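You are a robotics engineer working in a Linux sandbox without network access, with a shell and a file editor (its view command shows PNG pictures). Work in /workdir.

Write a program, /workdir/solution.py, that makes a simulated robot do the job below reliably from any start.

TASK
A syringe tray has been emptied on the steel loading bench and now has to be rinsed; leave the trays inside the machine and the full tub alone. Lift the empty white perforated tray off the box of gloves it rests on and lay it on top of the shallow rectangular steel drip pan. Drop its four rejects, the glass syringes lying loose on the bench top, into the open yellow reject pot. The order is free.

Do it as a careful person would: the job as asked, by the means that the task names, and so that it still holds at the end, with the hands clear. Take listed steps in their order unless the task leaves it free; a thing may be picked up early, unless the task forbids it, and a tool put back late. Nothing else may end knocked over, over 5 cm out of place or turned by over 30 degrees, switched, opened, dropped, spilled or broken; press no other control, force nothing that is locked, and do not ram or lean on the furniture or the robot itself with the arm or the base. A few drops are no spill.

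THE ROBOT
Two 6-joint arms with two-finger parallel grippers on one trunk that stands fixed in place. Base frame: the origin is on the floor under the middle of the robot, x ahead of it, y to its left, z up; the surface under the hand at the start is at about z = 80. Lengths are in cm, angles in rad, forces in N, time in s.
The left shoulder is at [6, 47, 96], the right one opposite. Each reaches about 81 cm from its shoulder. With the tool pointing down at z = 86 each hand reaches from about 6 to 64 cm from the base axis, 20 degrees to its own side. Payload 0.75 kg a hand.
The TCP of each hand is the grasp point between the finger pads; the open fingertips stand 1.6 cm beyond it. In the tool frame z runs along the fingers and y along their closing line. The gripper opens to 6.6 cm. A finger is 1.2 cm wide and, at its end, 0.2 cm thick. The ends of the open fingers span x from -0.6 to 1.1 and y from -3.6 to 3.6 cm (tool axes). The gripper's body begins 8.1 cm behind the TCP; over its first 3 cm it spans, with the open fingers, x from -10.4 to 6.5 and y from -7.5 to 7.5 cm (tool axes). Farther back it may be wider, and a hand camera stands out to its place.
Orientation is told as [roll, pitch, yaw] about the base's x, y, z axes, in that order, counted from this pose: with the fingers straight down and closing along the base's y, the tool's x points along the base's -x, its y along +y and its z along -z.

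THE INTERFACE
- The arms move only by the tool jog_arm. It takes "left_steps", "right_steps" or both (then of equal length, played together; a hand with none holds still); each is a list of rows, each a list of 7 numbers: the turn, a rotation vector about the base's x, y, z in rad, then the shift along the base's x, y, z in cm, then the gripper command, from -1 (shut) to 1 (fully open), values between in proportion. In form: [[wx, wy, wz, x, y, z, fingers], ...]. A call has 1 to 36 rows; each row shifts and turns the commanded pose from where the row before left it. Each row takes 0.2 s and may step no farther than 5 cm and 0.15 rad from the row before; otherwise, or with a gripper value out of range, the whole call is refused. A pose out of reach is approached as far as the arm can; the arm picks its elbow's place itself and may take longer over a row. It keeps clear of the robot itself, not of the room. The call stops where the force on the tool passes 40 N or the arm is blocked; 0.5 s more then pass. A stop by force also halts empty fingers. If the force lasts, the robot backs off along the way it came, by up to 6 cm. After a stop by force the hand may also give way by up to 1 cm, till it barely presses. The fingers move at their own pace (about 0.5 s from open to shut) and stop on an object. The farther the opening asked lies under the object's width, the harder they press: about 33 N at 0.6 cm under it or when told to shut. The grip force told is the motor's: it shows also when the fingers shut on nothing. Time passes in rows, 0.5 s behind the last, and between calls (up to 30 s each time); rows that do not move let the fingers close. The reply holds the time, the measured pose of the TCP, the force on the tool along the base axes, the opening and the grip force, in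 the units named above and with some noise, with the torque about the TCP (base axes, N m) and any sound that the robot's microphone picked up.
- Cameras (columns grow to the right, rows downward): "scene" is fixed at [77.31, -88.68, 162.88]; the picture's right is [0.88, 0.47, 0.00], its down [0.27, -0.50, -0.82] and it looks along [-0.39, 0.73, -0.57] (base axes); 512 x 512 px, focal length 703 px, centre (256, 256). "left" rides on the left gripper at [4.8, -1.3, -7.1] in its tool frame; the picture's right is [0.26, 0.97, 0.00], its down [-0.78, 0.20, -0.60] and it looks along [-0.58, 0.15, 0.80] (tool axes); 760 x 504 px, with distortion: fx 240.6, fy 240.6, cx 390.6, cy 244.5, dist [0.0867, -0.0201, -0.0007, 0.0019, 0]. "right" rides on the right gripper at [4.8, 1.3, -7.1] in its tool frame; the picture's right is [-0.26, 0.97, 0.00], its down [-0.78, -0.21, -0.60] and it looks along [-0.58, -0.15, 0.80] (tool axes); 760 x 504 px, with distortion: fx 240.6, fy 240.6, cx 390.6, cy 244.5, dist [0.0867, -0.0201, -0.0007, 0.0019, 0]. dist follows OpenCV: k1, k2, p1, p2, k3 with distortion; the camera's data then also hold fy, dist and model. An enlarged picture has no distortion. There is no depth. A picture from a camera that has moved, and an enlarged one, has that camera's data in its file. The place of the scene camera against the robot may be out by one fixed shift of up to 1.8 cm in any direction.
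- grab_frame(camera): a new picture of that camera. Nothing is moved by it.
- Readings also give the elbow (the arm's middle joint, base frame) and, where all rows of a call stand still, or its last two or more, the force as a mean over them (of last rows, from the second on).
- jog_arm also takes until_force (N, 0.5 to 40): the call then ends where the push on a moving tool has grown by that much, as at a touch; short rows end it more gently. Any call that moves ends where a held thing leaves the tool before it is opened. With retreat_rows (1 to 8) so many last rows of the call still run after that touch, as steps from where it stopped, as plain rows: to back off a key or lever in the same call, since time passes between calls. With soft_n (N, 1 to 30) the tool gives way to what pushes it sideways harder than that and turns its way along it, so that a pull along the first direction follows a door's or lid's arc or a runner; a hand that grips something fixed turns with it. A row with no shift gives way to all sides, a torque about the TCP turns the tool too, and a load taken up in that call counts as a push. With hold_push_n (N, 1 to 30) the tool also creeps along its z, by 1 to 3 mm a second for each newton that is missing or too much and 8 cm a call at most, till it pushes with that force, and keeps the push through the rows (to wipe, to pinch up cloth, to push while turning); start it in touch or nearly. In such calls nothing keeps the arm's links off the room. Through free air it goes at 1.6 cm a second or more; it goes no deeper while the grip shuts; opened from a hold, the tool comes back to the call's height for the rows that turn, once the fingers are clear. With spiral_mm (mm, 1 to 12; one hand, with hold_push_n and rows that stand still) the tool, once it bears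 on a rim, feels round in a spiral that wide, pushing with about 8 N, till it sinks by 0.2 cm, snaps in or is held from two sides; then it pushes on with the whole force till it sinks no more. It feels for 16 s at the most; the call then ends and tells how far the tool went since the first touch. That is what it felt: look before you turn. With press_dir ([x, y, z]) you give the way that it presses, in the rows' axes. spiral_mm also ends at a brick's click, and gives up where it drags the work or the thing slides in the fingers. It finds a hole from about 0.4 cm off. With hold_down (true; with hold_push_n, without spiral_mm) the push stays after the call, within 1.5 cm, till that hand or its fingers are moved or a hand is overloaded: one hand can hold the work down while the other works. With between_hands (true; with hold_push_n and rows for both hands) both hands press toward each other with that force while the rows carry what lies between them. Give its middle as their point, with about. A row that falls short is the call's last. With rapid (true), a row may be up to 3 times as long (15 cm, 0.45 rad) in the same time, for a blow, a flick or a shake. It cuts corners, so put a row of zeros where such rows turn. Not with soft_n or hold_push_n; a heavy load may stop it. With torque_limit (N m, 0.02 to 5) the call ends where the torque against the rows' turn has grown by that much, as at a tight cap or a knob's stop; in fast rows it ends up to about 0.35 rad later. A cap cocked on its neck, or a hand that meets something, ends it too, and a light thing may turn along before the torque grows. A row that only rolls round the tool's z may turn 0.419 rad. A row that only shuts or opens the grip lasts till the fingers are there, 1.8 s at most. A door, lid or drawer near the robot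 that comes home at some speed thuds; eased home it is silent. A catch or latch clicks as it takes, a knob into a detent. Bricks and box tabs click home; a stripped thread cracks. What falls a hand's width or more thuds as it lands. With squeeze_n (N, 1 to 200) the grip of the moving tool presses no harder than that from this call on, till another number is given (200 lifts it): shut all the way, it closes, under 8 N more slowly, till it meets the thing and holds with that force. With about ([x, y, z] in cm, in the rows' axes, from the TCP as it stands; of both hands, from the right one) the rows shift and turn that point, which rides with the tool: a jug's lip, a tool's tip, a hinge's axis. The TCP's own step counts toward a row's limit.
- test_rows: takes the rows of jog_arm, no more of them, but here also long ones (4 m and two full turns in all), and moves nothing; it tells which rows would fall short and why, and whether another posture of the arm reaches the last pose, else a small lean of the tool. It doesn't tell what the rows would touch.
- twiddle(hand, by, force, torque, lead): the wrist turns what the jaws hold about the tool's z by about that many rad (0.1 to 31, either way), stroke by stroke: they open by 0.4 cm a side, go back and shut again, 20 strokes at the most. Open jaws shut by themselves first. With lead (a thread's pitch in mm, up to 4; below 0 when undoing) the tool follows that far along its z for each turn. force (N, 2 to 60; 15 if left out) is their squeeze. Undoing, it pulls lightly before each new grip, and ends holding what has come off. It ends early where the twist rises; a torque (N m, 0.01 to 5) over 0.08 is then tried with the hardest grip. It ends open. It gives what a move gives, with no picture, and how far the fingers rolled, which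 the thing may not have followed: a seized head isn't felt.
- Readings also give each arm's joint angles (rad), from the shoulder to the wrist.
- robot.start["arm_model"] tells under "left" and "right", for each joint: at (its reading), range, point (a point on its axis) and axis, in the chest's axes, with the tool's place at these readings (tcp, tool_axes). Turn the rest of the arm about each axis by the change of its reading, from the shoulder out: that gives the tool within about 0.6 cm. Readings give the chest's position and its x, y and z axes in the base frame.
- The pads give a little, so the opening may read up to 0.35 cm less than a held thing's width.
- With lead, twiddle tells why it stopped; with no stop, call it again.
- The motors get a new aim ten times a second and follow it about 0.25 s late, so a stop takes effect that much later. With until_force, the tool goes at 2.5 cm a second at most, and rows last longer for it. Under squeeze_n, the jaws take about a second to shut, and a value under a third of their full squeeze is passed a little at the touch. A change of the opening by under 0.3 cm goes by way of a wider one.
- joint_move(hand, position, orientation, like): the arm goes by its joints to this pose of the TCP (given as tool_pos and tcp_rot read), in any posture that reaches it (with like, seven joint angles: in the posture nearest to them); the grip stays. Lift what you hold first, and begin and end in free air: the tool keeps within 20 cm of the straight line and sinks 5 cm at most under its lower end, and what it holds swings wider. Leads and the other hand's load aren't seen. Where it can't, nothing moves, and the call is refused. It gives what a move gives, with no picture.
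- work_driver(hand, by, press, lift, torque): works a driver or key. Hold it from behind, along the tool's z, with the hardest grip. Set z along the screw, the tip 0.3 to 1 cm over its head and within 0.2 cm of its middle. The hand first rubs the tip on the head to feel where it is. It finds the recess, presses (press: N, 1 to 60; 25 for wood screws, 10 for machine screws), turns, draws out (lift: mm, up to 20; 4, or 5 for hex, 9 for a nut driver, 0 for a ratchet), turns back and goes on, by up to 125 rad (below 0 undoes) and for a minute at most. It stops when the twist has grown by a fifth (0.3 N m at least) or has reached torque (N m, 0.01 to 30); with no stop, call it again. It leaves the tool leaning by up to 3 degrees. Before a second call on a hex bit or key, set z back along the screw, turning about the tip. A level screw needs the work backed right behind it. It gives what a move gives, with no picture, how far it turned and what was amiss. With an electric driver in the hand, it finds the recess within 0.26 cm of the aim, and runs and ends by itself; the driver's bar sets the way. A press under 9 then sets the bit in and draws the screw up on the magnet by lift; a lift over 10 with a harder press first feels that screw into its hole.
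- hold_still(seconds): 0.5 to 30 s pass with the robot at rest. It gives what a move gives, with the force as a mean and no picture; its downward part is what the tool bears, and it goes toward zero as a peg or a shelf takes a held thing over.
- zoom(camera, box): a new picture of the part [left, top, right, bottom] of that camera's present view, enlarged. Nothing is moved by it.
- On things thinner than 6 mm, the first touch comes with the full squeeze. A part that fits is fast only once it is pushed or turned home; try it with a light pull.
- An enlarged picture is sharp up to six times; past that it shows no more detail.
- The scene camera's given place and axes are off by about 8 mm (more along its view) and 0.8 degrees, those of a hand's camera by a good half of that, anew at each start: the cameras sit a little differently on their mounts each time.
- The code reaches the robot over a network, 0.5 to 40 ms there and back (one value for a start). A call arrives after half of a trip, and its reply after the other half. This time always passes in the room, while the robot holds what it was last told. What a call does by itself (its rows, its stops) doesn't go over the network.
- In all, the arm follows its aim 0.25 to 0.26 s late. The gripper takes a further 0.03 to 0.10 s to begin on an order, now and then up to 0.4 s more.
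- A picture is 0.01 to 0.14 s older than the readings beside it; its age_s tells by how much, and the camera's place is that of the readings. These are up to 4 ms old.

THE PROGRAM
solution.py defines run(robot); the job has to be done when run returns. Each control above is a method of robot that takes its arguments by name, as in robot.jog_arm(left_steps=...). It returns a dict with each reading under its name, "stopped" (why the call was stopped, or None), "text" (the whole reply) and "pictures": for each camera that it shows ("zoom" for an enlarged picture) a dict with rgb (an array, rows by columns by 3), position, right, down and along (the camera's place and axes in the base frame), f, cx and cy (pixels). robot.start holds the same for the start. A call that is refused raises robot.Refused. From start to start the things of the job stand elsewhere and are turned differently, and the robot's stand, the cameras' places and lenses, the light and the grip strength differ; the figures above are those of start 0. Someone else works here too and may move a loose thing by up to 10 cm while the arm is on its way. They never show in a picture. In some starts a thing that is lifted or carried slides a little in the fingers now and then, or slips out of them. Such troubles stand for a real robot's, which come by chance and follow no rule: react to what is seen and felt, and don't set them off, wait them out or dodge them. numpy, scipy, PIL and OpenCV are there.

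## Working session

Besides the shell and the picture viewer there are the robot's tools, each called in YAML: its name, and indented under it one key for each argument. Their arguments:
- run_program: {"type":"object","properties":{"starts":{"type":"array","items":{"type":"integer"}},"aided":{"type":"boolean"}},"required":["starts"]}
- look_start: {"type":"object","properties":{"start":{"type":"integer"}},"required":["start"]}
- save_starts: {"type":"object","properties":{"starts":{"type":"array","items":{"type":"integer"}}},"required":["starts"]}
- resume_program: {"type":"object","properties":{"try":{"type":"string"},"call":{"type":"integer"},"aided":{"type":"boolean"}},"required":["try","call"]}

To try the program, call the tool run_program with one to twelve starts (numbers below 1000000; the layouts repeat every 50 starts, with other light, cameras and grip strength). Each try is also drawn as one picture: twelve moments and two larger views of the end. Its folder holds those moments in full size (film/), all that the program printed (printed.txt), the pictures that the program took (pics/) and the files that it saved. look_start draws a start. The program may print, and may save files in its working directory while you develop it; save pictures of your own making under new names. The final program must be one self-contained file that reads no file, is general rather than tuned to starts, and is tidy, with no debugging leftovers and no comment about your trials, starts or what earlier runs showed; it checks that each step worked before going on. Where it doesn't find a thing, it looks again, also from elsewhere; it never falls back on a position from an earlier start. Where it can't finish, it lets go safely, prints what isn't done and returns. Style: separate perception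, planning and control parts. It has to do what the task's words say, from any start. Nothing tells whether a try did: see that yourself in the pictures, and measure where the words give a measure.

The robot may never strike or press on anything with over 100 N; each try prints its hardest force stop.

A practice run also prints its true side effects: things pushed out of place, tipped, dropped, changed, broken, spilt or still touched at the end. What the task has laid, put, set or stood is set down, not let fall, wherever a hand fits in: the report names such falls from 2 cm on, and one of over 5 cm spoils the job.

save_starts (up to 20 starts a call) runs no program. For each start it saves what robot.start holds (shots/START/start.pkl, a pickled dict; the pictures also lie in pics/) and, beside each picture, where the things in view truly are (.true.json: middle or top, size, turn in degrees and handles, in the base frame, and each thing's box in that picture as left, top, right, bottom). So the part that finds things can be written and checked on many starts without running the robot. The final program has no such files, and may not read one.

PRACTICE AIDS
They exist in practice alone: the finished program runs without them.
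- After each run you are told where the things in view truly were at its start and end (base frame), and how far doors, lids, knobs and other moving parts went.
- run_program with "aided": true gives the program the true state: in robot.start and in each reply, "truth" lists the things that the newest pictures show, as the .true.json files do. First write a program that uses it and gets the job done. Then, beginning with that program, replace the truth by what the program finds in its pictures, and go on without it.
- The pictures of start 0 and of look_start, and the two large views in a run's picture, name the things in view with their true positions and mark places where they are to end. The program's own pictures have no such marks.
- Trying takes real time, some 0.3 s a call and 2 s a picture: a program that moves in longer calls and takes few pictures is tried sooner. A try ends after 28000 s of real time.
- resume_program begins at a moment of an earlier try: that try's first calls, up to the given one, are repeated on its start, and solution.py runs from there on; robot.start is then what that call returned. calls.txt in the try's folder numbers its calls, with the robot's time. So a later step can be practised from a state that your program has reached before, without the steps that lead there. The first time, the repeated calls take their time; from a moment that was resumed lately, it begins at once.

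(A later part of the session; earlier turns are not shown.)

```bash
cd /workdir/dev; cat src/p_arm.py src/q_place.py src/r_syringes.py src/x_debug.py
```

```text
# --------------------------------------------------------------------------- control

class Setback(Exception):
    """A step did not work out; the text tells how."""


class Arm:
    """One arm with its gripper and camera. Poses are its readings, put right by the error last measured."""

    def __init__(self, robot, side, readings):
        self.robot, self.side, self.readings = robot, side, readings
        self.kinematics = Kinematics(robot.start["arm_model"][side], np.array(robot.start["chest position"]))
        self.opening = FULL_OPENING
        self.forget_error()

    @property
    def read_pose(self):
        axes = Rotation.from_euler("xyz", self.readings[f"{self.side}_tcp_rot"]).as_matrix() @ TOOL_DOWN
        return make_pose(self.readings[f"{self.side}_tool_pos"], axes)

    @property
    def pose(self):
        return nudged(self.read_pose, *self.error)

    @property
    def joints(self):
        return np.array(self.readings[f"{self.side}_joint angles"])[Kinematics.JOINTS]

    @property
    def width(self):
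        return self.readings[f"{self.side}_gripper_width"]

    @property
    def gripping(self):
        return self.opening == 0

    def forget_error(self):
        self.error = np.zeros(3), np.zeros(3)

    def learn_pose(self, true_pose):
        self.error = pose_gap(self.read_pose, true_pose)

    def as_read(self, pose):
        return nudged(pose, -self.error[0], -self.error[1])

    def look(self):
        camera = Camera(self.robot.grab_frame(camera=self.side)["pictures"][self.side])
        camera.pose = self.pose @ inverse(self.read_pose) @ camera.pose
        return camera

    def jog(self, moves, **options):
        """Plays (rotation, shift, opening) rows; raises a Setback where the arm is stopped or falls short."""
        for first in range(0, len(moves), 36):
            batch = moves[first:first + 36]
            rows = [[*map(float, rotation), *map(float, shift), float(2 * opening / FULL_OPENING - 1)]
                    for rotation, shift, opening in batch]
            reply = self.robot.jog_arm(**{f"{self.side}_steps": rows}, **options)
            self.readings.update(reply)
            self.opening = batch[-1][2]
            trace_call(self, reply, len(rows), options)  #dbg
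            if reply["stopped"] or "out of reach" in reply["text"]:
                raise Setback(f"the {self.side} arm was held up: {reply['stopped'] or 'out of reach'}")

    def follow(self, poses, pace=2.0, openings=None, **options):
        """Moves through poses in straight lines, at about `pace` cm a row."""
        moves, last = [], self.pose
        for pose, opening in zip(poses, [self.opening] * len(poses) if openings is None else openings):
            shift, rotation = pose_gap(last, pose)
            count = int(max(length(shift), 30 * length(rotation)) / pace) + 1
            moves += [(rotation / count, shift / count, opening)] * count
            last = pose
        self.jog(moves + [(np.zeros(3), np.zeros(3), moves[-1][2])], **options)

    def settle(self, pose, tolerance=0.25, pace=1.5):
        """Moves to a pose and takes up what the soft joints leave over."""
        for _ in range(4):
            shift, rotation = pose_gap(self.pose, pose)
            if length(shift) < tolerance and length(rotation) < 0.12 * tolerance:
                break
            self.follow([pose], pace)

    def grip(self, opening, rows=3, **options):
        self.jog([(np.zeros(3), np.zeros(3), opening)] * rows, **options)

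    def rise_to(self, height):
        """Raises the arm at the shoulder until the tool is at a height."""
        joints, poses = self.joints, []
        while self.kinematics.pose(joints)[2, 3] < height and len(poses) < 15:
            joints = joints - 0.04 * np.eye(6)[1]
            poses.append(nudged(self.kinematics.pose(joints), *self.error))
        if poses:
            self.follow(poses, 2.5)

    def travel_to(self, goal, layout, names, load=None, pace=4.0):
        """Moves by the joints to a posture, over the named things."""
        points = finger_points(self.opening) if load is None else np.vstack([finger_points(self.opening), load])
        route = plan_route(self.kinematics, layout, self.joints, goal, points, names) or [goal]
        self.follow([nudged(self.kinematics.pose(joints), *self.error) for joints in route], pace)

    def travel(self, pose, layout, names, load=None, pace=4.0):
        """Moves to a pose over the named things, keeping the way that the wrist is bent."""
        goal = self.kinematics.solve(self.as_read(pose), self.joints, -0.1)
        if goal is None:
            raise Setback(f"the {self.side} arm cannot reach {np.round(pose[:3, 3])}")
        self.travel_to(goal, layout, names, load, pace)

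    def park(self, layout, wrist=None):
        """Moves out to the arm's own side; there the wrist is bent over the other way if that is asked for."""
        self.forget_error()
        bent = WRIST_DOWN if self.joints[4] > 0 else WRIST_UP
        if np.abs(PARKED + 0.5 * bent - self.joints).max() > 0.2:
            self.travel_to(PARKED + 0.5 * bent, layout, ALL_THINGS)
        if wrist is not None and wrist[4] * self.joints[4] < 0:
            goal, like = PARKED + 0.5 * wrist, np.zeros(7)
            like[Kinematics.JOINTS] = goal
            pose = self.kinematics.pose(goal)
            angles = Rotation.from_matrix(pose[:3, :3] @ TOOL_DOWN).as_euler("xyz")
            self.readings.update(self.robot.joint_move(hand=self.side, position=pose[:3, 3].tolist(),
                                                       orientation=angles.tolist(), like=like.tolist()))
            trace_call(self, self.readings, 0, "joint_move")  #dbg


class Workplace:
    """The arms, the fixed camera and what is known of the things on the bench."""

    def __init__(self, robot):
        self.robot = robot
        readings = dict(robot.start)
        self.arms = {side: Arm(robot, side, readings) for side in ("right", "left")}
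        self.layout = Layout()
        self.scene = Camera(robot.start["pictures"]["scene"])
        self.scene_fix = np.eye(4)

    def other(self, arm):
        return self.arms["left" if arm.side == "right" else "right"]

    def park_free_arms(self):
        for arm in self.arms.values():
            if not arm.gripping:
                arm.park(self.layout)

    def overview(self, centre=None, radius=0):
        """A picture from the fixed camera, whole or enlarged around a point."""
        if centre is None:
            camera = Camera(self.robot.grab_frame(camera="scene")["pictures"]["scene"])
        else:
            seen_at = transform(inverse(self.scene_fix), centre)
            half = radius * self.scene.focal[0] / length(seen_at - self.scene.pose[:3, 3])
            half = int(min(half, self.scene.size.min() / 2 - 1))
            col, row = np.clip(self.scene.project(seen_at), half, self.scene.size - 1 - half).astype(int).tolist()
            box = [col - half, row - half, col + half, row + half]
            camera = Camera(self.robot.zoom(camera="scene", box=box)["pictures"]["zoom"])
        camera.pose = self.scene_fix @ camera.pose
        return camera

    def hand_views(self):
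        """Pictures of the bench from one place after another, by each hand that is free, with that arm."""
        for arm in self.arms.values():
            if arm.gripping:
                continue
            if not self.other(arm).gripping:
                self.other(arm).park(self.layout)
            if arm.joints[4] < 0:
                arm.park(self.layout, WRIST_DOWN)
            for pose in lookouts(arm.side):
                arm.forget_error()
                arm.opening = FULL_OPENING
                arm.travel(pose, self.layout, ALL_THINGS)
                yield arm, arm.look()

    def search(self, name, finder):
        """What a finder sees in the fixed camera, there with the arms out of the way, or else from the hands."""
        def cameras():
            yield self.overview()
            self.park_free_arms()
            yield self.overview()
            yield from (camera for _, camera in self.hand_views())

        for camera in cameras():
            found = finder(camera)
            show(name, found)  #dbg
            if found is not None:
                return found
        raise Setback(f"the {name} is nowhere to be seen")

    def find_tray(self):
        guess = flat_pose(WORK_CENTRE, BENCH_Z + BOX_HEIGHT + TRAY_HEIGHT)
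        tray = self.search("tray", lambda camera: find_tray(camera, guess, WORK_HALF))
        closer = find_tray(self.overview(tray[:3, 3], 18), tray)
        self.layout.tray = tray if closer is None else closer
        return closer is not None

    def find_pan(self):
        self.layout.pan = self.search("pan", lambda camera: find_pan(camera, WORK_CENTRE, WORK_HALF - 8, self.layout.tray))

    def find_pot(self):
        self.layout.pot = self.search("pot", lambda camera: find_pot(camera, float(camera.dist.any())))

    def pot_has_moved(self):
        """Follows the pot in the fixed camera."""
        pot, before = find_pot(self.overview()), self.layout.pot
        show("pot", pot)  #dbg
        if pot is None or (before is not None and length(pot[:3, 3] - before[:3, 3]) < 1.5):
            return False
        self.layout.pot = pot
        return True

    def survey_tray(self):
        """Finds the tray on its box; that it lies level at a known height puts the fixed camera right."""
        in_fixed_camera = self.find_tray()
        seen = self.layout.tray
        level = make_pose(np.r_[seen[:2, 3], BENCH_Z + BOX_HEIGHT + TRAY_HEIGHT], levelling(seen[:3, 2]) @ seen[:3, :3])
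        if in_fixed_camera:
            self.scene_fix = level @ inverse(seen) @ self.scene_fix
        self.layout.tray, self.layout.box = level, shifted(level, -TRAY_HEIGHT * UP)

    def attempt(self, step, *args, **options):
        """Runs a step and tells whether it worked out, and if not, why."""
        try:
            step(*args, **options)
        except (Setback, self.robot.Refused) as setback:
            print(f"Setback: {setback}")
            return False
        return True


class SyringeJob:
    """Brings the loose syringes from the bench into the reject pot."""

    def __init__(self, place):
        self.place, self.layout = place, place.layout
        self.done = 0
        self.bench_clear = False
        self.failures = []
        self.holder = self.held = self.pickup = None

    @property
    def finished(self):
        return self.bench_clear and self.done >= REJECTS

    def run(self):
        """Works until no loose syringe is to be seen, or too many steps have failed."""
        self.bench_clear, self.failures = False, []
        for _ in range(5 * REJECTS):
            if not self.place.attempt(self.next_step):
                self.place.attempt(self.back_off)
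            if self.bench_clear:
                break
        if self.holder is not None:
            self.place.attempt(self.put_down)

    def next_step(self):
        """Brings one syringe into the pot, or nearer to it."""
        if self.layout.pot is None:
            self.place.find_pot()
        if self.holder is None:
            syringes = self.survey()
            if not syringes:
                self.bench_clear = True
                return
            relay = self.take_one(syringes)
            if relay is not None:
                self.put_down(relay)
                return
        self.drop()

    def back_off(self):
        for arm in self.place.arms.values():
            arm.rise_to(BENCH_Z + POT_HEIGHT + 6)

    def failed_styles(self, syringe):
        return [style for spot, style in self.failures if length(syringe[:3, 3] - spot) < 2.5]

    def survey(self):
        """The loose syringes in the first view that shows any; one view will do when all are accounted for."""
        for arm, camera in itertools.islice(self.place.hand_views(), 1 if self.done >= REJECTS else None):
            self.place.pot_has_moved()
            pot = find_pot(camera, 1.0)
            show("pot in survey", pot)  #dbg
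            if pot is not None and length(pot[:2, 3] - self.layout.pot[:2, 3]) < FRAME_DOUBT:
                offset = (self.layout.pot - pot)[:3, 3] * [1, 1, 0]
                camera.pose = shifted(camera.pose, offset)
                arm.learn_pose(shifted(arm.pose, offset))
            syringes = [syringe for syringe in find_syringes(camera, arm.pose[:2, 3] + [4, 0], (16, 22))
                        if self.layout.lies_open(syringe[:3, 3], camera.pose[:3, 3]) and len(self.failed_styles(syringe)) < 4]
            if syringes:
                return syringes
        return []

    def choose(self, syringes):
        """The arm, syringe, style and opening to go on with, and a shift to the other arm if the pot is out of reach."""
        def reaches_pot(arm, syringe, style):
            return plan_drop(arm.kinematics, self.layout, inverse(syringe_grasp(syringe, style)) @ syringe) is not None

        options = []
        for arm in self.place.arms.values():
            for syringe in syringes:
                others, failed = [other for other in syringes if other is not syringe], self.failed_styles(syringe)
                grasp = plan_syringe_grasp(arm.kinematics, self.layout, syringe, others, failed=failed)
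                if grasp is not None:
                    options.append((grasp[0], arm, syringe, *grasp[1:], others))
            options.sort(key=lambda option: option[0])
            for cost, taker, syringe, style, opening, _ in options:
                if cost < 3 and reaches_pot(taker, syringe, style):
                    return taker, syringe, style, opening, None
        for _, arm, syringe, style, opening, others in options:
            if reaches_pot(arm, syringe, style):
                return arm, syringe, style, opening, None
            relay = plan_relay(arm.kinematics, self.place.other(arm).kinematics, self.layout, syringe, style, others)
            if relay is not None:
                return arm, syringe, style, opening, relay
        self.failures += [(syringe[:3, 3], GRASP_STYLES[0]) for syringe in syringes] * 2
        raise Setback("no arm can get at the syringes in view")

    def sight(self, arm, syringe, tolerance):
        """The syringe as the hand's camera sees it now, pointing the same way as before."""
        near = find_syringes(arm.look(), syringe[:3, 3], 8, least_cap=0.04)
        found = min(near, key=lambda pose: length(pose[:3, 3] - syringe[:3, 3]), default=None)
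        if found is None or length(found[:3, 3] - syringe[:3, 3]) > tolerance or abs(found[:3, 0] @ syringe[:3, 0]) < 0.93:
            raise Setback("the syringe is not where it was seen")
        return found @ flat_pose([0, 0], 0, np.pi * (found[:3, 0] @ syringe[:3, 0] < 0))

    def take_one(self, syringes):
        """Picks up a syringe; returns the shift by which it is to be moved for the other arm, if any."""
        arm, syringe, style, opening, relay = self.choose(syringes)
        print("   take", arm.side, syringe[:2, 3], np.degrees(style), opening, relay)  #dbg
        self.failures.append((syringe[:3, 3], style))
        self.place.other(arm).park(self.layout)
        if arm.joints[4] < 0:
            arm.park(self.layout, WRIST_DOWN)
        arm.opening = HOVER_OPENING
        arm.travel(backed(syringe_grasp(syringe, style), HOVER), self.layout, ALL_THINGS)
        if self.place.pot_has_moved():
            raise Setback("the pot has been moved")
        for height, tolerance in ((2.0, 4.0), (0.8, 1.5)):
            syringe = self.sight(arm, syringe, tolerance)
            arm.opening = opening
            arm.settle(backed(syringe_grasp(syringe, style), height), 0.3)
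        arm.grip(opening, 9, hold_push_n=3)
        arm.look()  #dbg
        arm.grip(1.6, 4, hold_push_n=3)
        arm.grip(0, 6, squeeze_n=15)
        if not EMPTY_WIDTH < arm.width < BARREL_WIDTH + 0.35:
            arm.grip(DROP_OPENING)
            raise Setback("the fingers have not closed on the syringe's barrel")
        self.holder, self.pickup = arm, (arm.pose, arm.error)
        self.held = inverse(syringe_grasp(syringe, style)) @ syringe
        arm.follow([backed(arm.pose, HOVER)], 1.5)
        arm.look()  #dbg
        self.check_hold()
        self.failures.pop()
        return relay

    def check_hold(self):
        if self.holder.width < EMPTY_WIDTH:
            arm, self.holder = self.holder, None
            arm.grip(DROP_OPENING)
            raise Setback("there is no syringe between the fingers")

    def put_down(self, shift=np.zeros(3)):
        """Lays the held syringe on the bench, where it was picked up or at a shift from there."""
        arm = self.holder
        rest, arm.error = shifted(self.pickup[0], shift), self.pickup[1]
        arm.travel(backed(rest, HOVER), self.layout, ALL_THINGS, transform(self.held, SYRINGE_BODY), 2.5)
        self.check_hold()
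        arm.settle(backed(rest, 1.0), 0.3)
        arm.grip(0, 9, hold_push_n=2)
        arm.grip(DROP_OPENING, 4)
        self.holder = None
        arm.follow([backed(arm.pose, HOVER)], 1.5)

    def aim_at_pot(self, arm):
        """Corrects the arm's pose by the pot as its camera sees it; False if it does not see it."""
        pot = find_pot(arm.look(), 1.0)
        show("pot in hand", pot)  #dbg
        if self.place.pot_has_moved():
            raise Setback("the pot has been moved")
        if pot is not None and length(pot[:3, 3] - self.layout.pot[:3, 3]) > FRAME_DOUBT:
            self.layout.pot = flat_pose(pot[:2, 3], BENCH_Z + POT_HEIGHT)
            raise Setback("the pot is not where it was seen")
        if pot is not None:
            arm.learn_pose(shifted(arm.pose, (self.layout.pot - pot)[:3, 3]))
        return pot is not None

    def drop(self):
        """Carries the held syringe over the pot and lets go of it there."""
        arm = self.holder
        self.check_hold()
        arm.forget_error()
        plan = plan_drop(arm.kinematics, self.layout, self.held)
        if plan is None:
            self.put_down()
            raise Setback(f"the pot is out of the {arm.side} arm's reach")
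        print("   drop", plan)  #dbg
        view, above, release = drop_poses(self.layout.pot, self.held, plan[1])
        arm.rise_to(BENCH_Z + POT_HEIGHT + 5)
        arm.travel(view, self.layout, ALL_THINGS, transform(self.held, SYRINGE_BODY), 3)
        self.check_hold()
        if not self.aim_at_pot(arm):
            arm.rise_to(arm.pose[2, 3] + 4)
            if not self.aim_at_pot(arm):
                self.put_down()
                self.place.find_pot()
                raise Setback(f"the {arm.side} hand's camera does not see the pot")
        arm.settle(above, 0.4)
        self.aim_at_pot(arm)
        self.check_hold()
        arm.settle(release, 0.4)
        self.place.overview(release[:3, 3], 15)  #dbg
        arm.grip(DROP_OPENING, 4)
        self.holder = None
        self.done += 1
        arm.follow([above, view], 2.5)




np.set_printoptions(precision=2, suppress=True, linewidth=170)
def trace_call(arm, reply, n, options):
    extra = [l for l in reply['text'].split('\n') if not l.startswith(('left_', 'right_', 'clock', 'chest')) and 'joints allow' not in l and l.strip()]
    print(f"   {arm.side[0]} t={reply['clock']} n={n} {options or ''} p={arm.read_pose[:3, 3]} w={arm.width} gf={reply[arm.side + '_grasp_force']} F={np.array(reply[arm.side + '_wrist_force']).round(0)} q={arm.joints}", extra or '')

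def show(tag, T):
    print('     ', tag, None if T is None else (T[:3, 3], np.degrees(turn_vector(T[:3, :3])).round(1)))

_print, _log = print, open('log.txt', 'w')
def print(*a):
    _print(*a, file=_log, flush=True)
    if str(a[0]).startswith(('Setback', 'Done', 'Not done')): _print(*a)
```

```bash
cd /workdir/dev; cat src/d_syringe.py src/e_pot.py src/f_pan.py; cat common.py ed.py summ2.py mont.py; ls . ../runs | head -150
```

```text
def green_excess(view):
    """How much greener each place of a plan view is than the surface around it."""
    red, green, blue = np.log(view.blur(view.rgb, 0.12) + 25).transpose(2, 0, 1)
    excess = []
    for ratio, weight in ((green - red, 1), (green - blue, 2)):
        coded = np.clip(128 + 250 * ratio, 0, 255).astype(np.uint8)
        around = (cv2.medianBlur(coded, 2 * int(2 * view.scale) + 1).astype(np.float32) - 128) / 250
        excess.append(weight * (ratio - around))
    return np.where(view.seen, np.clip(np.minimum(*excess), -0.03, 0.2), 0).astype(np.float32)


def strip(along, across):
    """A grid of points over a rectangle, given as two ranges."""
    return np.stack(np.meshgrid(np.arange(along[0], along[1] + 0.01, 0.2),
                                np.arange(across[0], across[1] + 0.01, 0.1)), -1).reshape(-1, 2)


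def syringe_evidence(view, green, shade, place):
    """Greenness of the barrel and darkness of the cap for a syringe at (x, y, yaw towards its cap)."""
    def mean(image, along, across):
        return view.read(image, strip(along, across) @ turn(place[2] * UP)[:2, :2].T + place[:2]).mean()

    def ridge(image, along):
        return mean(image, along, (-0.3, 0.3)) - (mean(image, along, (0.7, 1.0)) + mean(image, along, (-1.0, -0.7))) / 2

    cap = ridge(shade, (2.4, 3.6)) - 0.5 * ridge(shade, (4.1, 4.5)) - 0.5 * ridge(shade, (1.2, 1.8))
    return ridge(green, (-3.6, 1.8)), cap


def barrel_spots(view, green):
    """Places and directions where the plan view shows a thin green bar."""
    reach = int(3 * view.scale)
    x, y = np.meshgrid(*[np.arange(-reach, reach + 1) / view.scale] * 2)
    yaws, scores = np.arange(0, np.pi, np.pi / 24), []
    for yaw in yaws:
        along, across = x * np.cos(yaw) + y * np.sin(yaw), y * np.cos(yaw) - x * np.sin(yaw)
        halves = []
        for half in (np.abs(along - 1.3) < 1.3, np.abs(along + 1.3) < 1.3):
            core, *sides = [(half & (np.abs(across - c) < w)).astype(np.float32) for c, w in ((0, 0.35), (0.95, 0.25), (-0.95, 0.25))]
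            halves += [cv2.filter2D(green, -1, core / core.sum() - side / side.sum()) for side in sides]
        scores.append(np.min(halves, axis=0))
    best = np.argmax(scores, axis=0)
    spots = peaks(np.max(scores, axis=0), int(0.7 * view.scale), 0.02)[:16]
    return [np.r_[view.local(spot), yaws[best[int(round(spot[1])), int(round(spot[0]))]]] for spot in spots]


def find_syringes(camera, centre, half, least_cap=0.15):
    """Poses of the syringes lying on the bench around a centre; x points from the middle to the cap."""
    view = PlanView(camera, flat_pose(centre, SYRINGE_Z), half, 8)
    green = green_excess(view)
    shade = np.where(view.seen, -np.log(view.blur(view.grey, 0.12) + 25), -5).astype(np.float32)
    shade = np.minimum(shade, np.median(shade[view.seen]) + 0.7) if view.seen.any() else shade

    def cost(place):
        barrel, cap = syringe_evidence(view, green, shade, place)
        return -barrel - 0.15 * cap

    found = []
    for x, y, yaw in barrel_spots(view, green):
        starts = [np.r_[[x, y] + slide * heading(way)[:2], way] for way in (yaw, yaw + np.pi)
                  for slide in np.arange(-1, 3.6, 0.5)]
        start = min(starts, key=cost)
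        place = minimize(cost, start, method="Nelder-Mead", options=dict(
            initial_simplex=start + np.vstack([np.zeros(3), np.diag([0.25, 0.25, 0.08])]), xatol=0.02, fatol=1e-3)).x
        barrel, cap = syringe_evidence(view, green, shade, place)
        pose = flat_pose(view.world(place[:2])[0], SYRINGE_Z, place[2])
        if 0.022 < barrel < 0.1 and least_cap < cap < 1 and all(length(pose[:3, 3] - other[:3, 3]) > 0.8 for other in found):
            found.append(pose)
            print('      syr', pose[:2, 3], round(np.degrees(place[2])), round(float(barrel), 3), round(float(cap), 2))  #dbg
    return found


def yellow_outline(camera):
    """Pixels on the outline of the largest patch of strong yellow, with its cut-off parts; None if there is none."""
    red, green, blue = cv2.GaussianBlur(camera.rgb, (0, 0), 0.8).transpose(2, 0, 1)
    yellow = (green - blue > 0.45 * (green + 20)) & (green > 0.55 * red) & (green < 1.1 * red)
    mask = cv2.morphologyEx(yellow.astype(np.uint8), cv2.MORPH_OPEN, np.ones((3, 3), np.uint8))
    outlines = cv2.findContours(mask, cv2.RETR_EXTERNAL, cv2.CHAIN_APPROX_NONE)[0]
    largest = max(outlines, key=cv2.contourArea, default=None)
    if largest is None or cv2.contourArea(largest) < 400:
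        return None
    area, tree = cv2.contourArea(largest), cKDTree(largest[:, 0])
    return np.vstack([part[:, 0] + 0.5 for part in outlines
                      if cv2.contourArea(part) > 0.05 * area and tree.query(part[:, 0])[0].min() < 0.5 * np.sqrt(area)])


def find_pot(camera, play=0.0):
    """Pose of the pot's rim, fitted to its silhouette; play (cm) is the doubt about the camera's height."""
    outline = yellow_outline(camera)
    if outline is None:
        return None
    eye, rays = camera.pose[:3, 3], camera.rays(outline)
    sight = rays.mean(axis=0) / length(rays.mean(axis=0))
    facing = levelling(sight)
    around = np.array([heading(angle) for angle in np.linspace(0, 2 * np.pi, 72, endpoint=False)])
    model = np.vstack([around * POT_RADIUS, around * POT_FOOT_RADIUS - POT_HEIGHT * UP])

    def extent(lines):
        lines = lines @ facing.T
        return (lines / np.maximum(lines[:, 2:], 1e-3)) @ around.T

    def pose_at(step):
        return make_pose([step[0], step[1], BENCH_Z + POT_HEIGHT + play * step[2]], turn(0.05 * play * np.r_[step[3:], 0]))

    def overhang(step):
        rim = pose_at(step)
        return (extent(transform(rim, model) - eye).max(axis=0) - seen) * length(rim[:3, 3] - eye)

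    def misfit(step):
        # Something in front of the pot can only make its silhouette smaller.
        gaps = overhang(step)
        return np.r_[np.where(gaps > 0, 0.3 * np.tanh(gaps / 0.3), gaps), 0.3 * step[2:]]

    seen = extent(rays).max(axis=0)
    if sight[2] > -0.1:
        return None
    starts = [eye + sight * (BENCH_Z + height - eye[2]) / sight[2] for height in (3, 7, 11)]
    fit = min((least_squares(misfit, np.r_[start[:2], 0, 0, 0]) for start in starts), key=lambda fit: fit.cost)
    gaps = overhang(fit.x)
    if np.mean(np.abs(gaps) < 0.3) < 0.45 or gaps.min() < -0.8:
        return None
    return make_pose(pose_at(fit.x)[:3, 3])


def pan_sides(count):
    """Points along the four sides of the pan's rim, and the outward normal at each."""
    normals = np.array([[1, 0], [0, 1], [-1, 0], [0, -1]], float)[:, None]
    along = np.linspace(-0.85, 0.85, count)[None, :, None] * normals[..., ::-1]
    return (normals + along) * PAN_HALF, np.broadcast_to(normals, along.shape)


def in_sight(camera, view, tray):
    """Which places of a plan view are in the picture and not behind the tray."""
    if tray is None:
        return view.seen
    eye, places = transform(inverse(tray), camera.pose[:3, 3]), transform(inverse(tray), view.points)
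    share = (eye[2] + TRAY_HEIGHT / 2) / (eye[2] - places[..., 2:])
    crossing = eye[:2] + share * (places[..., :2] - eye[:2])
    return view.seen & ~(np.all(np.abs(crossing) < TRAY_HALF + 1, axis=-1) & (share[..., 0] > 0))


def search_pan(camera, centre, half, tray):
    """Rough pose of the pan's rim: where a rectangle of dark walls stands out from the bench."""
    scale, border, levels = 2, 16, []
    for height in (PAN_HEIGHT / 2, PAN_HEIGHT, 0):
        view = PlanView(camera, flat_pose(centre, BENCH_Z + height), np.asarray(half) + border, 3 * scale)
        level = np.where(in_sight(camera, view, tray), np.log(view.blur(view.grey, 0.25) + 20), np.nan)
        levels.append(level[::3, ::3])

    def around(level, offset):
        col, row = np.round((offset + border) * scale).astype(int)
        return level[row:row + len(level) - 2 * border * scale, col:col + level.shape[1] - 2 * border * scale]

    best = (-np.inf,)
    for yaw in np.arange(0, np.pi, np.pi / 45):
        sides = []
        for points, normals in zip(*[part @ turn(yaw * UP)[:2, :2].T for part in pan_sides(8)]):
            steps = [np.maximum(around(levels[1], p + 0.8 * n), around(levels[2], p + 1.2 * n)) - around(levels[0], p - 0.3 * n)
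                     for p, n in zip(points, normals)]
            sides.append(np.nan_to_num(np.clip(steps, -0.2, 0.4)).mean(axis=0))
        score = np.mean(sides, axis=0)
        row, col = np.unravel_index(np.argmax(score), score.shape)
        if score[row, col] > best[0]:
            best = score[row, col], flat_pose(centre[:2] + np.array([col, row]) / scale - half, BENCH_Z + PAN_HEIGHT, yaw)
    return best


def fit_pan(camera, rough, tray):
    """Pose of the pan's rim fitted to the edges near a rough pose, and how much of each side shows an edge."""
    view = PlanView(camera, rough, 14, 10)
    level = np.log(view.grey + 20)
    points, normals = pan_sides(24)
    edges = []
    for axis, sigma in ((1, (0.8, 4)), (0, (4, 0.8))):
        slope = np.abs(np.gradient(cv2.GaussianBlur(level, (0, 0), sigma[0], sigmaY=sigma[1]), axis=axis)) * view.scale
        edges.append((view.blur(np.minimum(slope, 0.8) / 0.8, 0.12) * in_sight(camera, view, tray)).astype(np.float32))

    def support(place):
        moved = points @ turn(place[2] * UP)[:2, :2].T + place[:2]
        return np.array([view.read(edges[side % 2], moved[side]).mean() for side in range(4)])

    shifts = np.arange(-1.5, 1.6, 0.25)
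    start = max(([x, y, yaw] for x in shifts for y in shifts for yaw in np.arange(-0.09, 0.1, 0.03)),
                key=lambda place: support(np.array(place)).sum())
    place = minimize(lambda place: -support(place).sum(), start, method="Nelder-Mead", options=dict(
        initial_simplex=start + np.vstack([np.zeros(3), np.diag([0.15, 0.15, 0.015])]), xatol=0.01, fatol=1e-3)).x
    return rough @ flat_pose(place[:2], 0, place[2]), support(place)


def find_pan(camera, centre, half, tray=None):
    """Pose of the pan's rim (y along its length) within a rectangle of bench; None unless three sides show."""
    contrast, rough = search_pan(camera, centre, half, tray)
    if contrast < 0.18:
        return None
    pose, support = fit_pan(camera, rough, tray)
    return pose if np.sort(support)[1] > 0.3 and support.mean() > 0.45 else None


import pickle,json,time,sys,glob,os
for n in sorted(glob.glob('/workdir/dev/src/[a-w]_*.py')): exec(compile(open(n).read(),n,'exec'))
from mont import mont
np.set_printoptions(precision=2,suppress=True,linewidth=170)
def truth(s,cams=('scene','right','left')):
    th={}
    for c in cams:
        for t in json.load(open(f'/workdir/shots/{s}/pics/000_{c}.true.json'))['things']: th[(t['name'],tuple(t['centre']))]=t
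    return list(th.values())
def thing(T,name): return [t for t in T if name in t['name']]
def loadpic(f):
    p=json.load(open(f[:-4]+'.json'));p['rgb']=cv2.imread(f)[...,::-1].copy();return Camera(p)
def scene(s):
    f=f'/workdir/dev/cache/{s}.pkl'
    if os.path.exists(f): 
        p,pose,th=pickle.load(open(f,'rb'));c=Camera(p);c.pose=pose;return c,th
    d=pickle.load(open(f'/workdir/shots/{s}/start.pkl','rb'));th=truth(s);c=Camera(d['pictures']['scene'])
    Tt=flat_pose(thing(th,'empty syringe tray')[0]['centre'],88.5);c.pose=Tt@inverse(find_tray(c,Tt))@c.pose
    os.makedirs('/workdir/dev/cache',exist_ok=True);pickle.dump((d['pictures']['scene'],c.pose,th),open(f,'wb'))
    return c,th
def bgr(x): return np.clip(x[...,::-1],0,255).astype(np.uint8).copy()
def sub(f,a,b,c=1):
    f='/workdir/dev/src/'+f
    s=open(f).read(); assert a in s,(f,a); open(f,'w').write(s.replace(a,b,c))
import sys,glob,re
for d in sorted(glob.glob(f'/workdir/runs/{sys.argv[1]}_start*'),key=lambda d:int(d.split('start')[1])):
    L=open(d+'/log.txt').read().split('\n')
    def num(l): return ' '.join(re.findall(r'-?\d+\.?\d*',l))
    takes=[l.split()[1][0] for l in L if l.startswith('   take')]
    plan=[l.split()[-1] for l in L if 'tray plan' in l]
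    print(d.split('/')[-1],''.join(takes),plan,[l[9:] for l in L if l.startswith('Setback')])
    i=max([k for k,l in enumerate(L) if l.strip().startswith('rest')],default=None)
    if i:
        sc=[l for l in L[i:] if 'scene tray' in l or 'final' in l]
        print('    rest',num(L[i]),'|',' | '.join(num(l) for l in sc[-4:]),'| pan',[('None' not in l)*1 for l in L[i:] if 'scene pan' in l or 'hand pan' in l])
import sys,cv2,numpy as np
def mont(files,out,cols=3,w=None):
    ims=[cv2.imread(f) if isinstance(f,str) else f for f in files]
    if w: ims=[cv2.resize(i,(w,int(i.shape[0]*w/i.shape[1])),interpolation=cv2.INTER_AREA) for i in ims]
    H=max(i.shape[0] for i in ims);W=max(i.shape[1] for i in ims)
    rows=(len(ims)+cols-1)//cols
    o=np.zeros((rows*H,cols*W,3),np.uint8)
    for k,i in enumerate(ims):
        o[k//cols*H:k//cols*H+i.shape[0],k%cols*W:k%cols*W+i.shape[1]]=i
        if isinstance(files[k],str): cv2.putText(o,files[k].split('/')[-1][:-4],(k%cols*W+3,k//cols*H+14),0,.5,(0,255,0),1)
    cv2.imwrite(out,o)
if __name__=='__main__':
    mont(sys.argv[3:],'/workdir/dev/m.png',int(sys.argv[1]),int(sys.argv[2]) or None)
.:
D.pkl
build.sh
cache
cam.py
common.py
e1.py
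e2.py
e3.py
e4.py
e5.py
e6.py
ed.py
lat.py
lib0.py
m.png
m2.png
mont.py
old_x_arm.py
p1.py
p2.py
p3.py
src
src_v1
src_v2
summ.py
summ2.py
t1.py
t10.py
t11.py
t12.py
t13.py
t14.py
t15.py
t16.py
t2.py
t3.py
t4.py
t5.py
t6.py
t7.py
t8.py
t9.py

../runs:
002_start1
004_start0
005_start2
006_start2
007_start2
008_start8
009_start2
010_start2
011_start2
012_start2
013_start0
013_start1
013_start3
013_start4
014_start10
014_start11
014_start12
014_start5
014_start6
014_start7
014_start8
014_start9
015_start7
016_start11
016_start13
016_start14
016_start15
016_start16
016_start17
016_start18
016_start19
016_start20
016_start21
016_start6
016_start7
017_start1022
017_start1023
017_start1024
017_start1025
017_start1026
017_start1027
017_start1028
017_start1029
017_start1030
017_start1031
017_start1032
017_start6
```

```bash
cd /workdir/runs; cp -r ../dev/src ../dev/src_v3; grep -n -B14 "not where it was seen" 017_start1031/log.txt | cut -c1-200 | head -90; ls 017_start1031/pics | head -80 | tr '\n' ' '
```

```text
7-      pot in survey (array([32.35, 17.91, 89.27]), array([0., 0., 0.]))
8-      syr [33.59 -7.28] 184 0.045 0.4
9-      syr [ 34.05 -12.2 ] 184 0.043 0.43
10-      syr [33.06 -2.48] 185 0.04 0.36
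11-      syr [ 34.51 -17.24] 184 0.032 0.45
12-   take right [ 34.51 -17.24] [180.   0.   0.   0.] 3.2 None
13-   r t=21.5 n=12  p=[ 33.51 -20.12  87.51] w=5.62 gf=0.1 F=[1. 3. 6.] q=[0.77 0.25 1.89 0.   1.   0.7 ] 
14-      pot (array([33.79, 20.95, 91.7 ]), array([0., 0., 0.]))
15-      syr [ 32.5  -11.95] 187 0.035 0.32
16-      syr [ 32.95 -16.47] 187 0.031 0.41
17-   r t=23.6 n=4  p=[ 32.37 -19.52  83.75] w=3.19 gf=0.0 F=[3. 2. 6.] q=[0.81 0.31 1.94 0.   0.89 0.68] 
18-   r t=24.6 n=2  p=[ 32.   -19.54  83.3 ] w=3.19 gf=0.2 F=[5. 4. 6.] q=[0.81 0.31 1.96 0.   0.87 0.68] 
19-   r t=25.5 n=2  p=[ 31.93 -19.62  83.25] w=3.19 gf=0.0 F=[3. 2. 1.] q=[0.81 0.31 1.96 0.   0.87 0.68] 
20-   r t=26.4 n=2  p=[ 31.79 -19.7   83.25] w=3.19 gf=0.0 F=[ 4.  2. -1.] q=[0.81 0.32 1.96 0.   0.88 0.69] 
21:Setback: the syringe is not where it was seen
--
113-      pot in hand (array([33.53, 21.38, 92.03]), array([0., 0., 0.]))
114-      pot (array([33.79, 20.98, 91.7 ]), array([0., 0., 0.]))
115-   r t=150.7 n=4  p=[35.38 20.45 93.25] w=0.69 gf=18.2 F=[3. 4. 6.] q=[ 1.16  0.92  0.81  0.04  0.44 -0.06] 
116-   r t=151.6 n=2  p=[35.08 20.39 92.44] w=0.69 gf=18.1 F=[3. 6. 7.] q=[ 1.16  0.92  0.83  0.06  0.42 -0.07] 
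117-   r t=153.4 n=4  p=[35.   20.39 92.23] w=2.17 gf=0.1 F=[-1. -4.  4.] q=[ 1.16  0.93  0.83  0.04  0.42 -0.05] ['heard: thud']
118-   r t=155.1 n=6  p=[33.05 15.95 97.21] w=2.17 gf=0.1 F=[12. 28. -1.] q=[ 1.16  0.67  1.11  0.07  0.44 -0.09] 
119-   r t=159.9 n=21  p=[ 26.32  -9.46 106.24] w=6.61 gf=0.0 F=[10. 21.  6.] q=[1.06 0.27 1.2  0.02 1.72 1.06] 
120-      pot (array([33.8 , 20.97, 91.7 ]), array([0., 0., 0.]))
121-      pot in survey (array([32.69, 17.8 , 89.33]), array([0., 0., 0.]))
122-      syr [ 34.23 -17.38] 184 0.037 0.46
123-   take right [ 34.23 -17.38] [0. 0. 0. 0.] 3.2 None
124-   r t=170.8 n=36  p=[ 31.7  -15.23  94.71] w=5.61 gf=0.0 F=[11. 14.  1.] q=[ 0.87  0.26  1.6   0.03  1.35 -1.08] 
125-   r t=176.2 n=24  p=[ 32.82 -21.08  87.76] w=5.61 gf=0.0 F=[12. 13. -3.] q=[ 0.78  0.25  1.88 -0.01  1.08 -2.41] 
126-      pot (array([33.79, 20.96, 91.7 ]), array([0., 0., 0.]))
127:Setback: the syringe is not where it was seen
128-   r t=178.8 n=8  p=[ 33.49 -20.75  98.13] w=5.61 gf=0.0 F=[  1.  -1. -10.] q=[ 0.77 -0.02  1.88 -0.02  1.08 -2.42] 
129-   r t=186.8 n=36  p=[ 29.64 -13.68 102.84] w=6.61 gf=0.1 F=[ -8. -14.  -7.] q=[ 0.95  0.16  1.47 -0.    1.5  -0.25] 
130-   r t=191.9 n=23  p=[ 26.23  -9.99 105.1 ] w=6.61 gf=0.1 F=[ -9. -17.  -9.] q=[1.03 0.29 1.22 0.09 1.74 1.04] 
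131-      pot (array([33.79, 20.97, 91.7 ]), array([0., 0., 0.]))
132-      pot in survey None
133-      syr [ 33.05 -20.3 ] 184 0.036 0.46
134-   take right [ 33.05 -20.3 ] [180.   0.   0.   0.] 3.2 None
135-   r t=198.4 n=14  p=[ 33.08 -20.13  86.72] w=5.59 gf=0.1 F=[11. 13. -3.] q=[0.78 0.27 1.89 0.01 1.01 0.7 ] 
136-      pot (array([33.8 , 20.95, 91.7 ]), array([0., 0., 0.]))
137-      syr [ 31.43 -19.47] 188 0.031 0.45
138-   r t=200.4 n=4  p=[ 32.38 -19.32  84.96] w=3.22 gf=0.0 F=[-0. -2.  4.] q=[0.81 0.27 1.96 0.   0.88 0.67] 
139-   r t=201.3 n=2  p=[ 31.88 -19.44  83.54] w=3.22 gf=0.0 F=[-5. -8.  2.] q=[ 0.82  0.31  1.96 -0.    0.88  0.68] 
140:Setback: the syringe is not where it was seen
000_left.json 000_left.png 000_right.json 000_right.png 000_scene.json 000_scene.png 001_scene.json 001_scene.png 002_zoom.json 002_zoom.png 003_scene.json 003_scene.png 004_scene.json 004_scene.png 008_right.json 008_right.png 009_scene.json 009_scene.png 012_scene.json 012_scene.png 013_right.json 013_right.png 018_right.json 018_right.png 022_right.json 022_right.png 023_scene.json 023_scene.png 026_scene.json 026_scene.png 027_right.json 027_right.png 029_right.json 029_right.png 033_right.json 033_right.png 038_right.json 038_right.png 042_right.json 042_right.png 043_scene.json 043_scene.png 046_right.json 046_right.png 047_scene.json 047_scene.png 050_zoom.json 050_zoom.png 055_right.json 055_right.png 056_scene.json 056_scene.png 059_scene.json 059_scene.png 060_right.json 060_right.png 064_right.json 064_right.png 068_right.json 068_right.png 073_right.json 073_right.png 077_right.json 077_right.png 078_scene.json 078_scene.png 080_right.json 080_right.png 081_scene.json 081_scene.png 084_zoom.json 084_zoom.png 089_right.json 089_right.png 090_scene.json 090_scene.png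 093_scene.json 093_scene.png 094_right.json 094_right.png 
```

```bash
cd /workdir/runs; grep -n -B14 "not where it was seen" 017_start1026/log.txt | cut -c1-200 | head -60; ls 017_start1026/pics | grep png | head -60 | tr '\n' ' '; head -30 017_start1026/calls.txt | cut -c1-150
```

```text
34-   r t=49.3 n=4  p=[30.74  9.82 93.13] w=2.17 gf=0.1 F=[ 0. -2.  3.] q=[ 1.16  0.52  1.49  0.01  0.3  -0.01] 
35-   r t=51.0 n=6  p=[29.07  6.19 99.76] w=2.17 gf=0.1 F=[ 7. 17. -1.] q=[ 1.16  0.31  1.57 -0.01  0.45  0.01] 
36-   r t=55.8 n=21  p=[ 25.8  -10.12 104.39] w=6.6 gf=0.1 F=[-0.  1. -8.] q=[1.06 0.25 1.29 0.04 1.67 1.05] 
37-      pot (array([30.56,  9.61, 91.7 ]), array([0., 0., 0.]))
38-      pot in survey (array([29.82, 10.87, 91.82]), array([0., 0., 0.]))
39-      syr [ 26.12 -13.89] 182 0.052 0.45
40-      syr [25.87 -8.92] 183 0.043 0.44
41-      syr [25.62 -3.96] 183 0.047 0.43
42-   take right [ 26.12 -13.89] [180.   0.   0.   0.] 3.2 None
43-   r t=65.8 n=12  p=[ 25.59 -12.95  88.51] w=5.59 gf=0.0 F=[ 5. 12. -1.] q=[1.04 0.25 1.85 0.01 1.03 1.  ] 
44-      pot (array([30.57,  9.61, 91.7 ]), array([0., 0., 0.]))
45-      syr [ 25.84 -14.12] 182 0.038 0.36
46-   r t=67.7 n=5  p=[ 26.   -12.8   84.52] w=3.2 gf=0.2 F=[-1. -2.  4.] q=[ 1.04  0.32  1.89 -0.    0.9   1.01] 
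47-   r t=68.6 n=2  p=[ 25.58 -12.94  83.49] w=3.2 gf=0.0 F=[-3. -7.  2.] q=[ 1.05  0.35  1.9  -0.    0.9   1.02] 
48:Setback: the syringe is not where it was seen
--
107-   r t=153.1 n=2  p=[30.87  9.94 93.34] w=0.71 gf=13.1 F=[2. 3. 6.] q=[ 1.16  0.52  1.48 -0.02  0.3   0.02] 
108-   r t=154.7 n=4  p=[30.84  9.93 93.27] w=2.19 gf=0.0 F=[ 1. -0.  4.] q=[ 1.16  0.52  1.48 -0.02  0.3   0.02] ['heard: thud']
109-   r t=156.4 n=6  p=[28.94  6.08 98.85] w=2.19 gf=0.1 F=[ 9. 17. -2.] q=[ 1.16  0.32  1.59 -0.    0.43  0.01] 
110-   r t=161.2 n=21  p=[ 25.84 -10.03 104.38] w=6.58 gf=0.0 F=[ 0. -1. -9.] q=[1.06 0.25 1.29 0.04 1.66 1.05] 
111-      pot (array([30.59,  9.65, 91.7 ]), array([0., 0., 0.]))
112-      pot in survey (array([29.82, 10.88, 91.85]), array([0., 0., 0.]))
113-      syr [ 26.16 -13.92] 182 0.048 0.45
114-   take right [ 26.16 -13.92] [0. 0. 0. 0.] 3.2 None
115-   r t=171.9 n=36  p=[ 26.18 -11.21  94.57] w=5.57 gf=0.0 F=[2. 2. 6.] q=[ 1.03  0.27  1.61  0.05  1.33 -1.12] 
116-   r t=176.1 n=18  p=[ 25.48 -12.97  89.28] w=5.57 gf=0.1 F=[1. 2. 5.] q=[ 1.05  0.27  1.78 -0.01  1.14 -2.11] 
117-      pot (array([30.58,  9.64, 91.7 ]), array([0., 0., 0.]))
118-      syr [ 29.58 -13.89] 11 0.023 0.31
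119-   r t=178.2 n=6  p=[ 28.76 -12.45  83.9 ] w=3.2 gf=0.0 F=[0. 4. 6.] q=[ 0.99  0.39  1.8  -0.    0.94 -2.35] 
120-   r t=179.2 n=2  p=[ 28.88 -12.69  83.49] w=3.2 gf=0.0 F=[-1. -1.  4.] q=[ 0.98  0.4   1.81  0.01  0.94 -2.36] 
121:Setback: the syringe is not where it was seen
000_left.png 000_right.png 000_scene.png 001_scene.png 002_zoom.png 003_scene.png 004_scene.png 008_right.png 009_scene.png 012_scene.png 013_right.png 016_right.png 020_right.png 025_right.png 029_right.png 030_scene.png 032_right.png 033_scene.png 036_zoom.png 041_right.png 042_scene.png 045_scene.png 046_right.png 049_right.png 053_right.png 054_scene.png 057_scene.png 058_right.png 060_right.png 064_right.png 069_right.png 073_right.png 074_scene.png 076_right.png 077_scene.png 080_zoom.png 085_right.png 086_scene.png 089_scene.png 090_right.png 092_right.png 097_right.png 101_right.png 105_right.png 106_scene.png 109_right.png 110_scene.png 113_zoom.png 118_right.png 119_scene.png 123_scene.png 124_right.png 127_right.png 132_right.png 133_scene.png 135_scene.png 136_right.png 138_right.png 141_right.png 146_right.png 1 0.1 s grab_frame
2 0.8 s zoom
3 1.1 s grab_frame
4 2.7 s grab_frame
5 8.5 s jog_arm
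6 10.0 s jog_arm
7 10.0 s grab_frame
8 10.1 s grab_frame
9 23.4 s jog_arm
10 23.4 s grab_frame
11 23.5 s grab_frame
12 25.6 s jog_arm
13 26.6 s jog_arm
14 26.6 s grab_frame
15 28.0 s jog_arm
16 30.3 s jog_arm
17 30.3 s grab_frame
18 31.9 s jog_arm
19 34.6 s jog_arm
20 36.1 s jog_arm
21 36.1 s grab_frame
22 39.0 s jog_arm
23 43.2 s jog_arm
24 43.2 s grab_frame
25 43.4 s grab_frame
26 45.2 s jog_arm
27 45.2 s grab_frame
28 45.4 s grab_frame
29 46.8 s jog_arm
30 47.7 s jog_arm
```

```bash
cd /workdir/runs; python3 ../dev/mont.py 2 760 017_start1031/pics/013_right.png 017_start1031/pics/018_right.png 017_start1026/pics/046_right.png 017_start1026/pics/049_right.png 017_start1026/pics/124_right.png 017_start1026/pics/127_right.png
```

```text
(no output)
```

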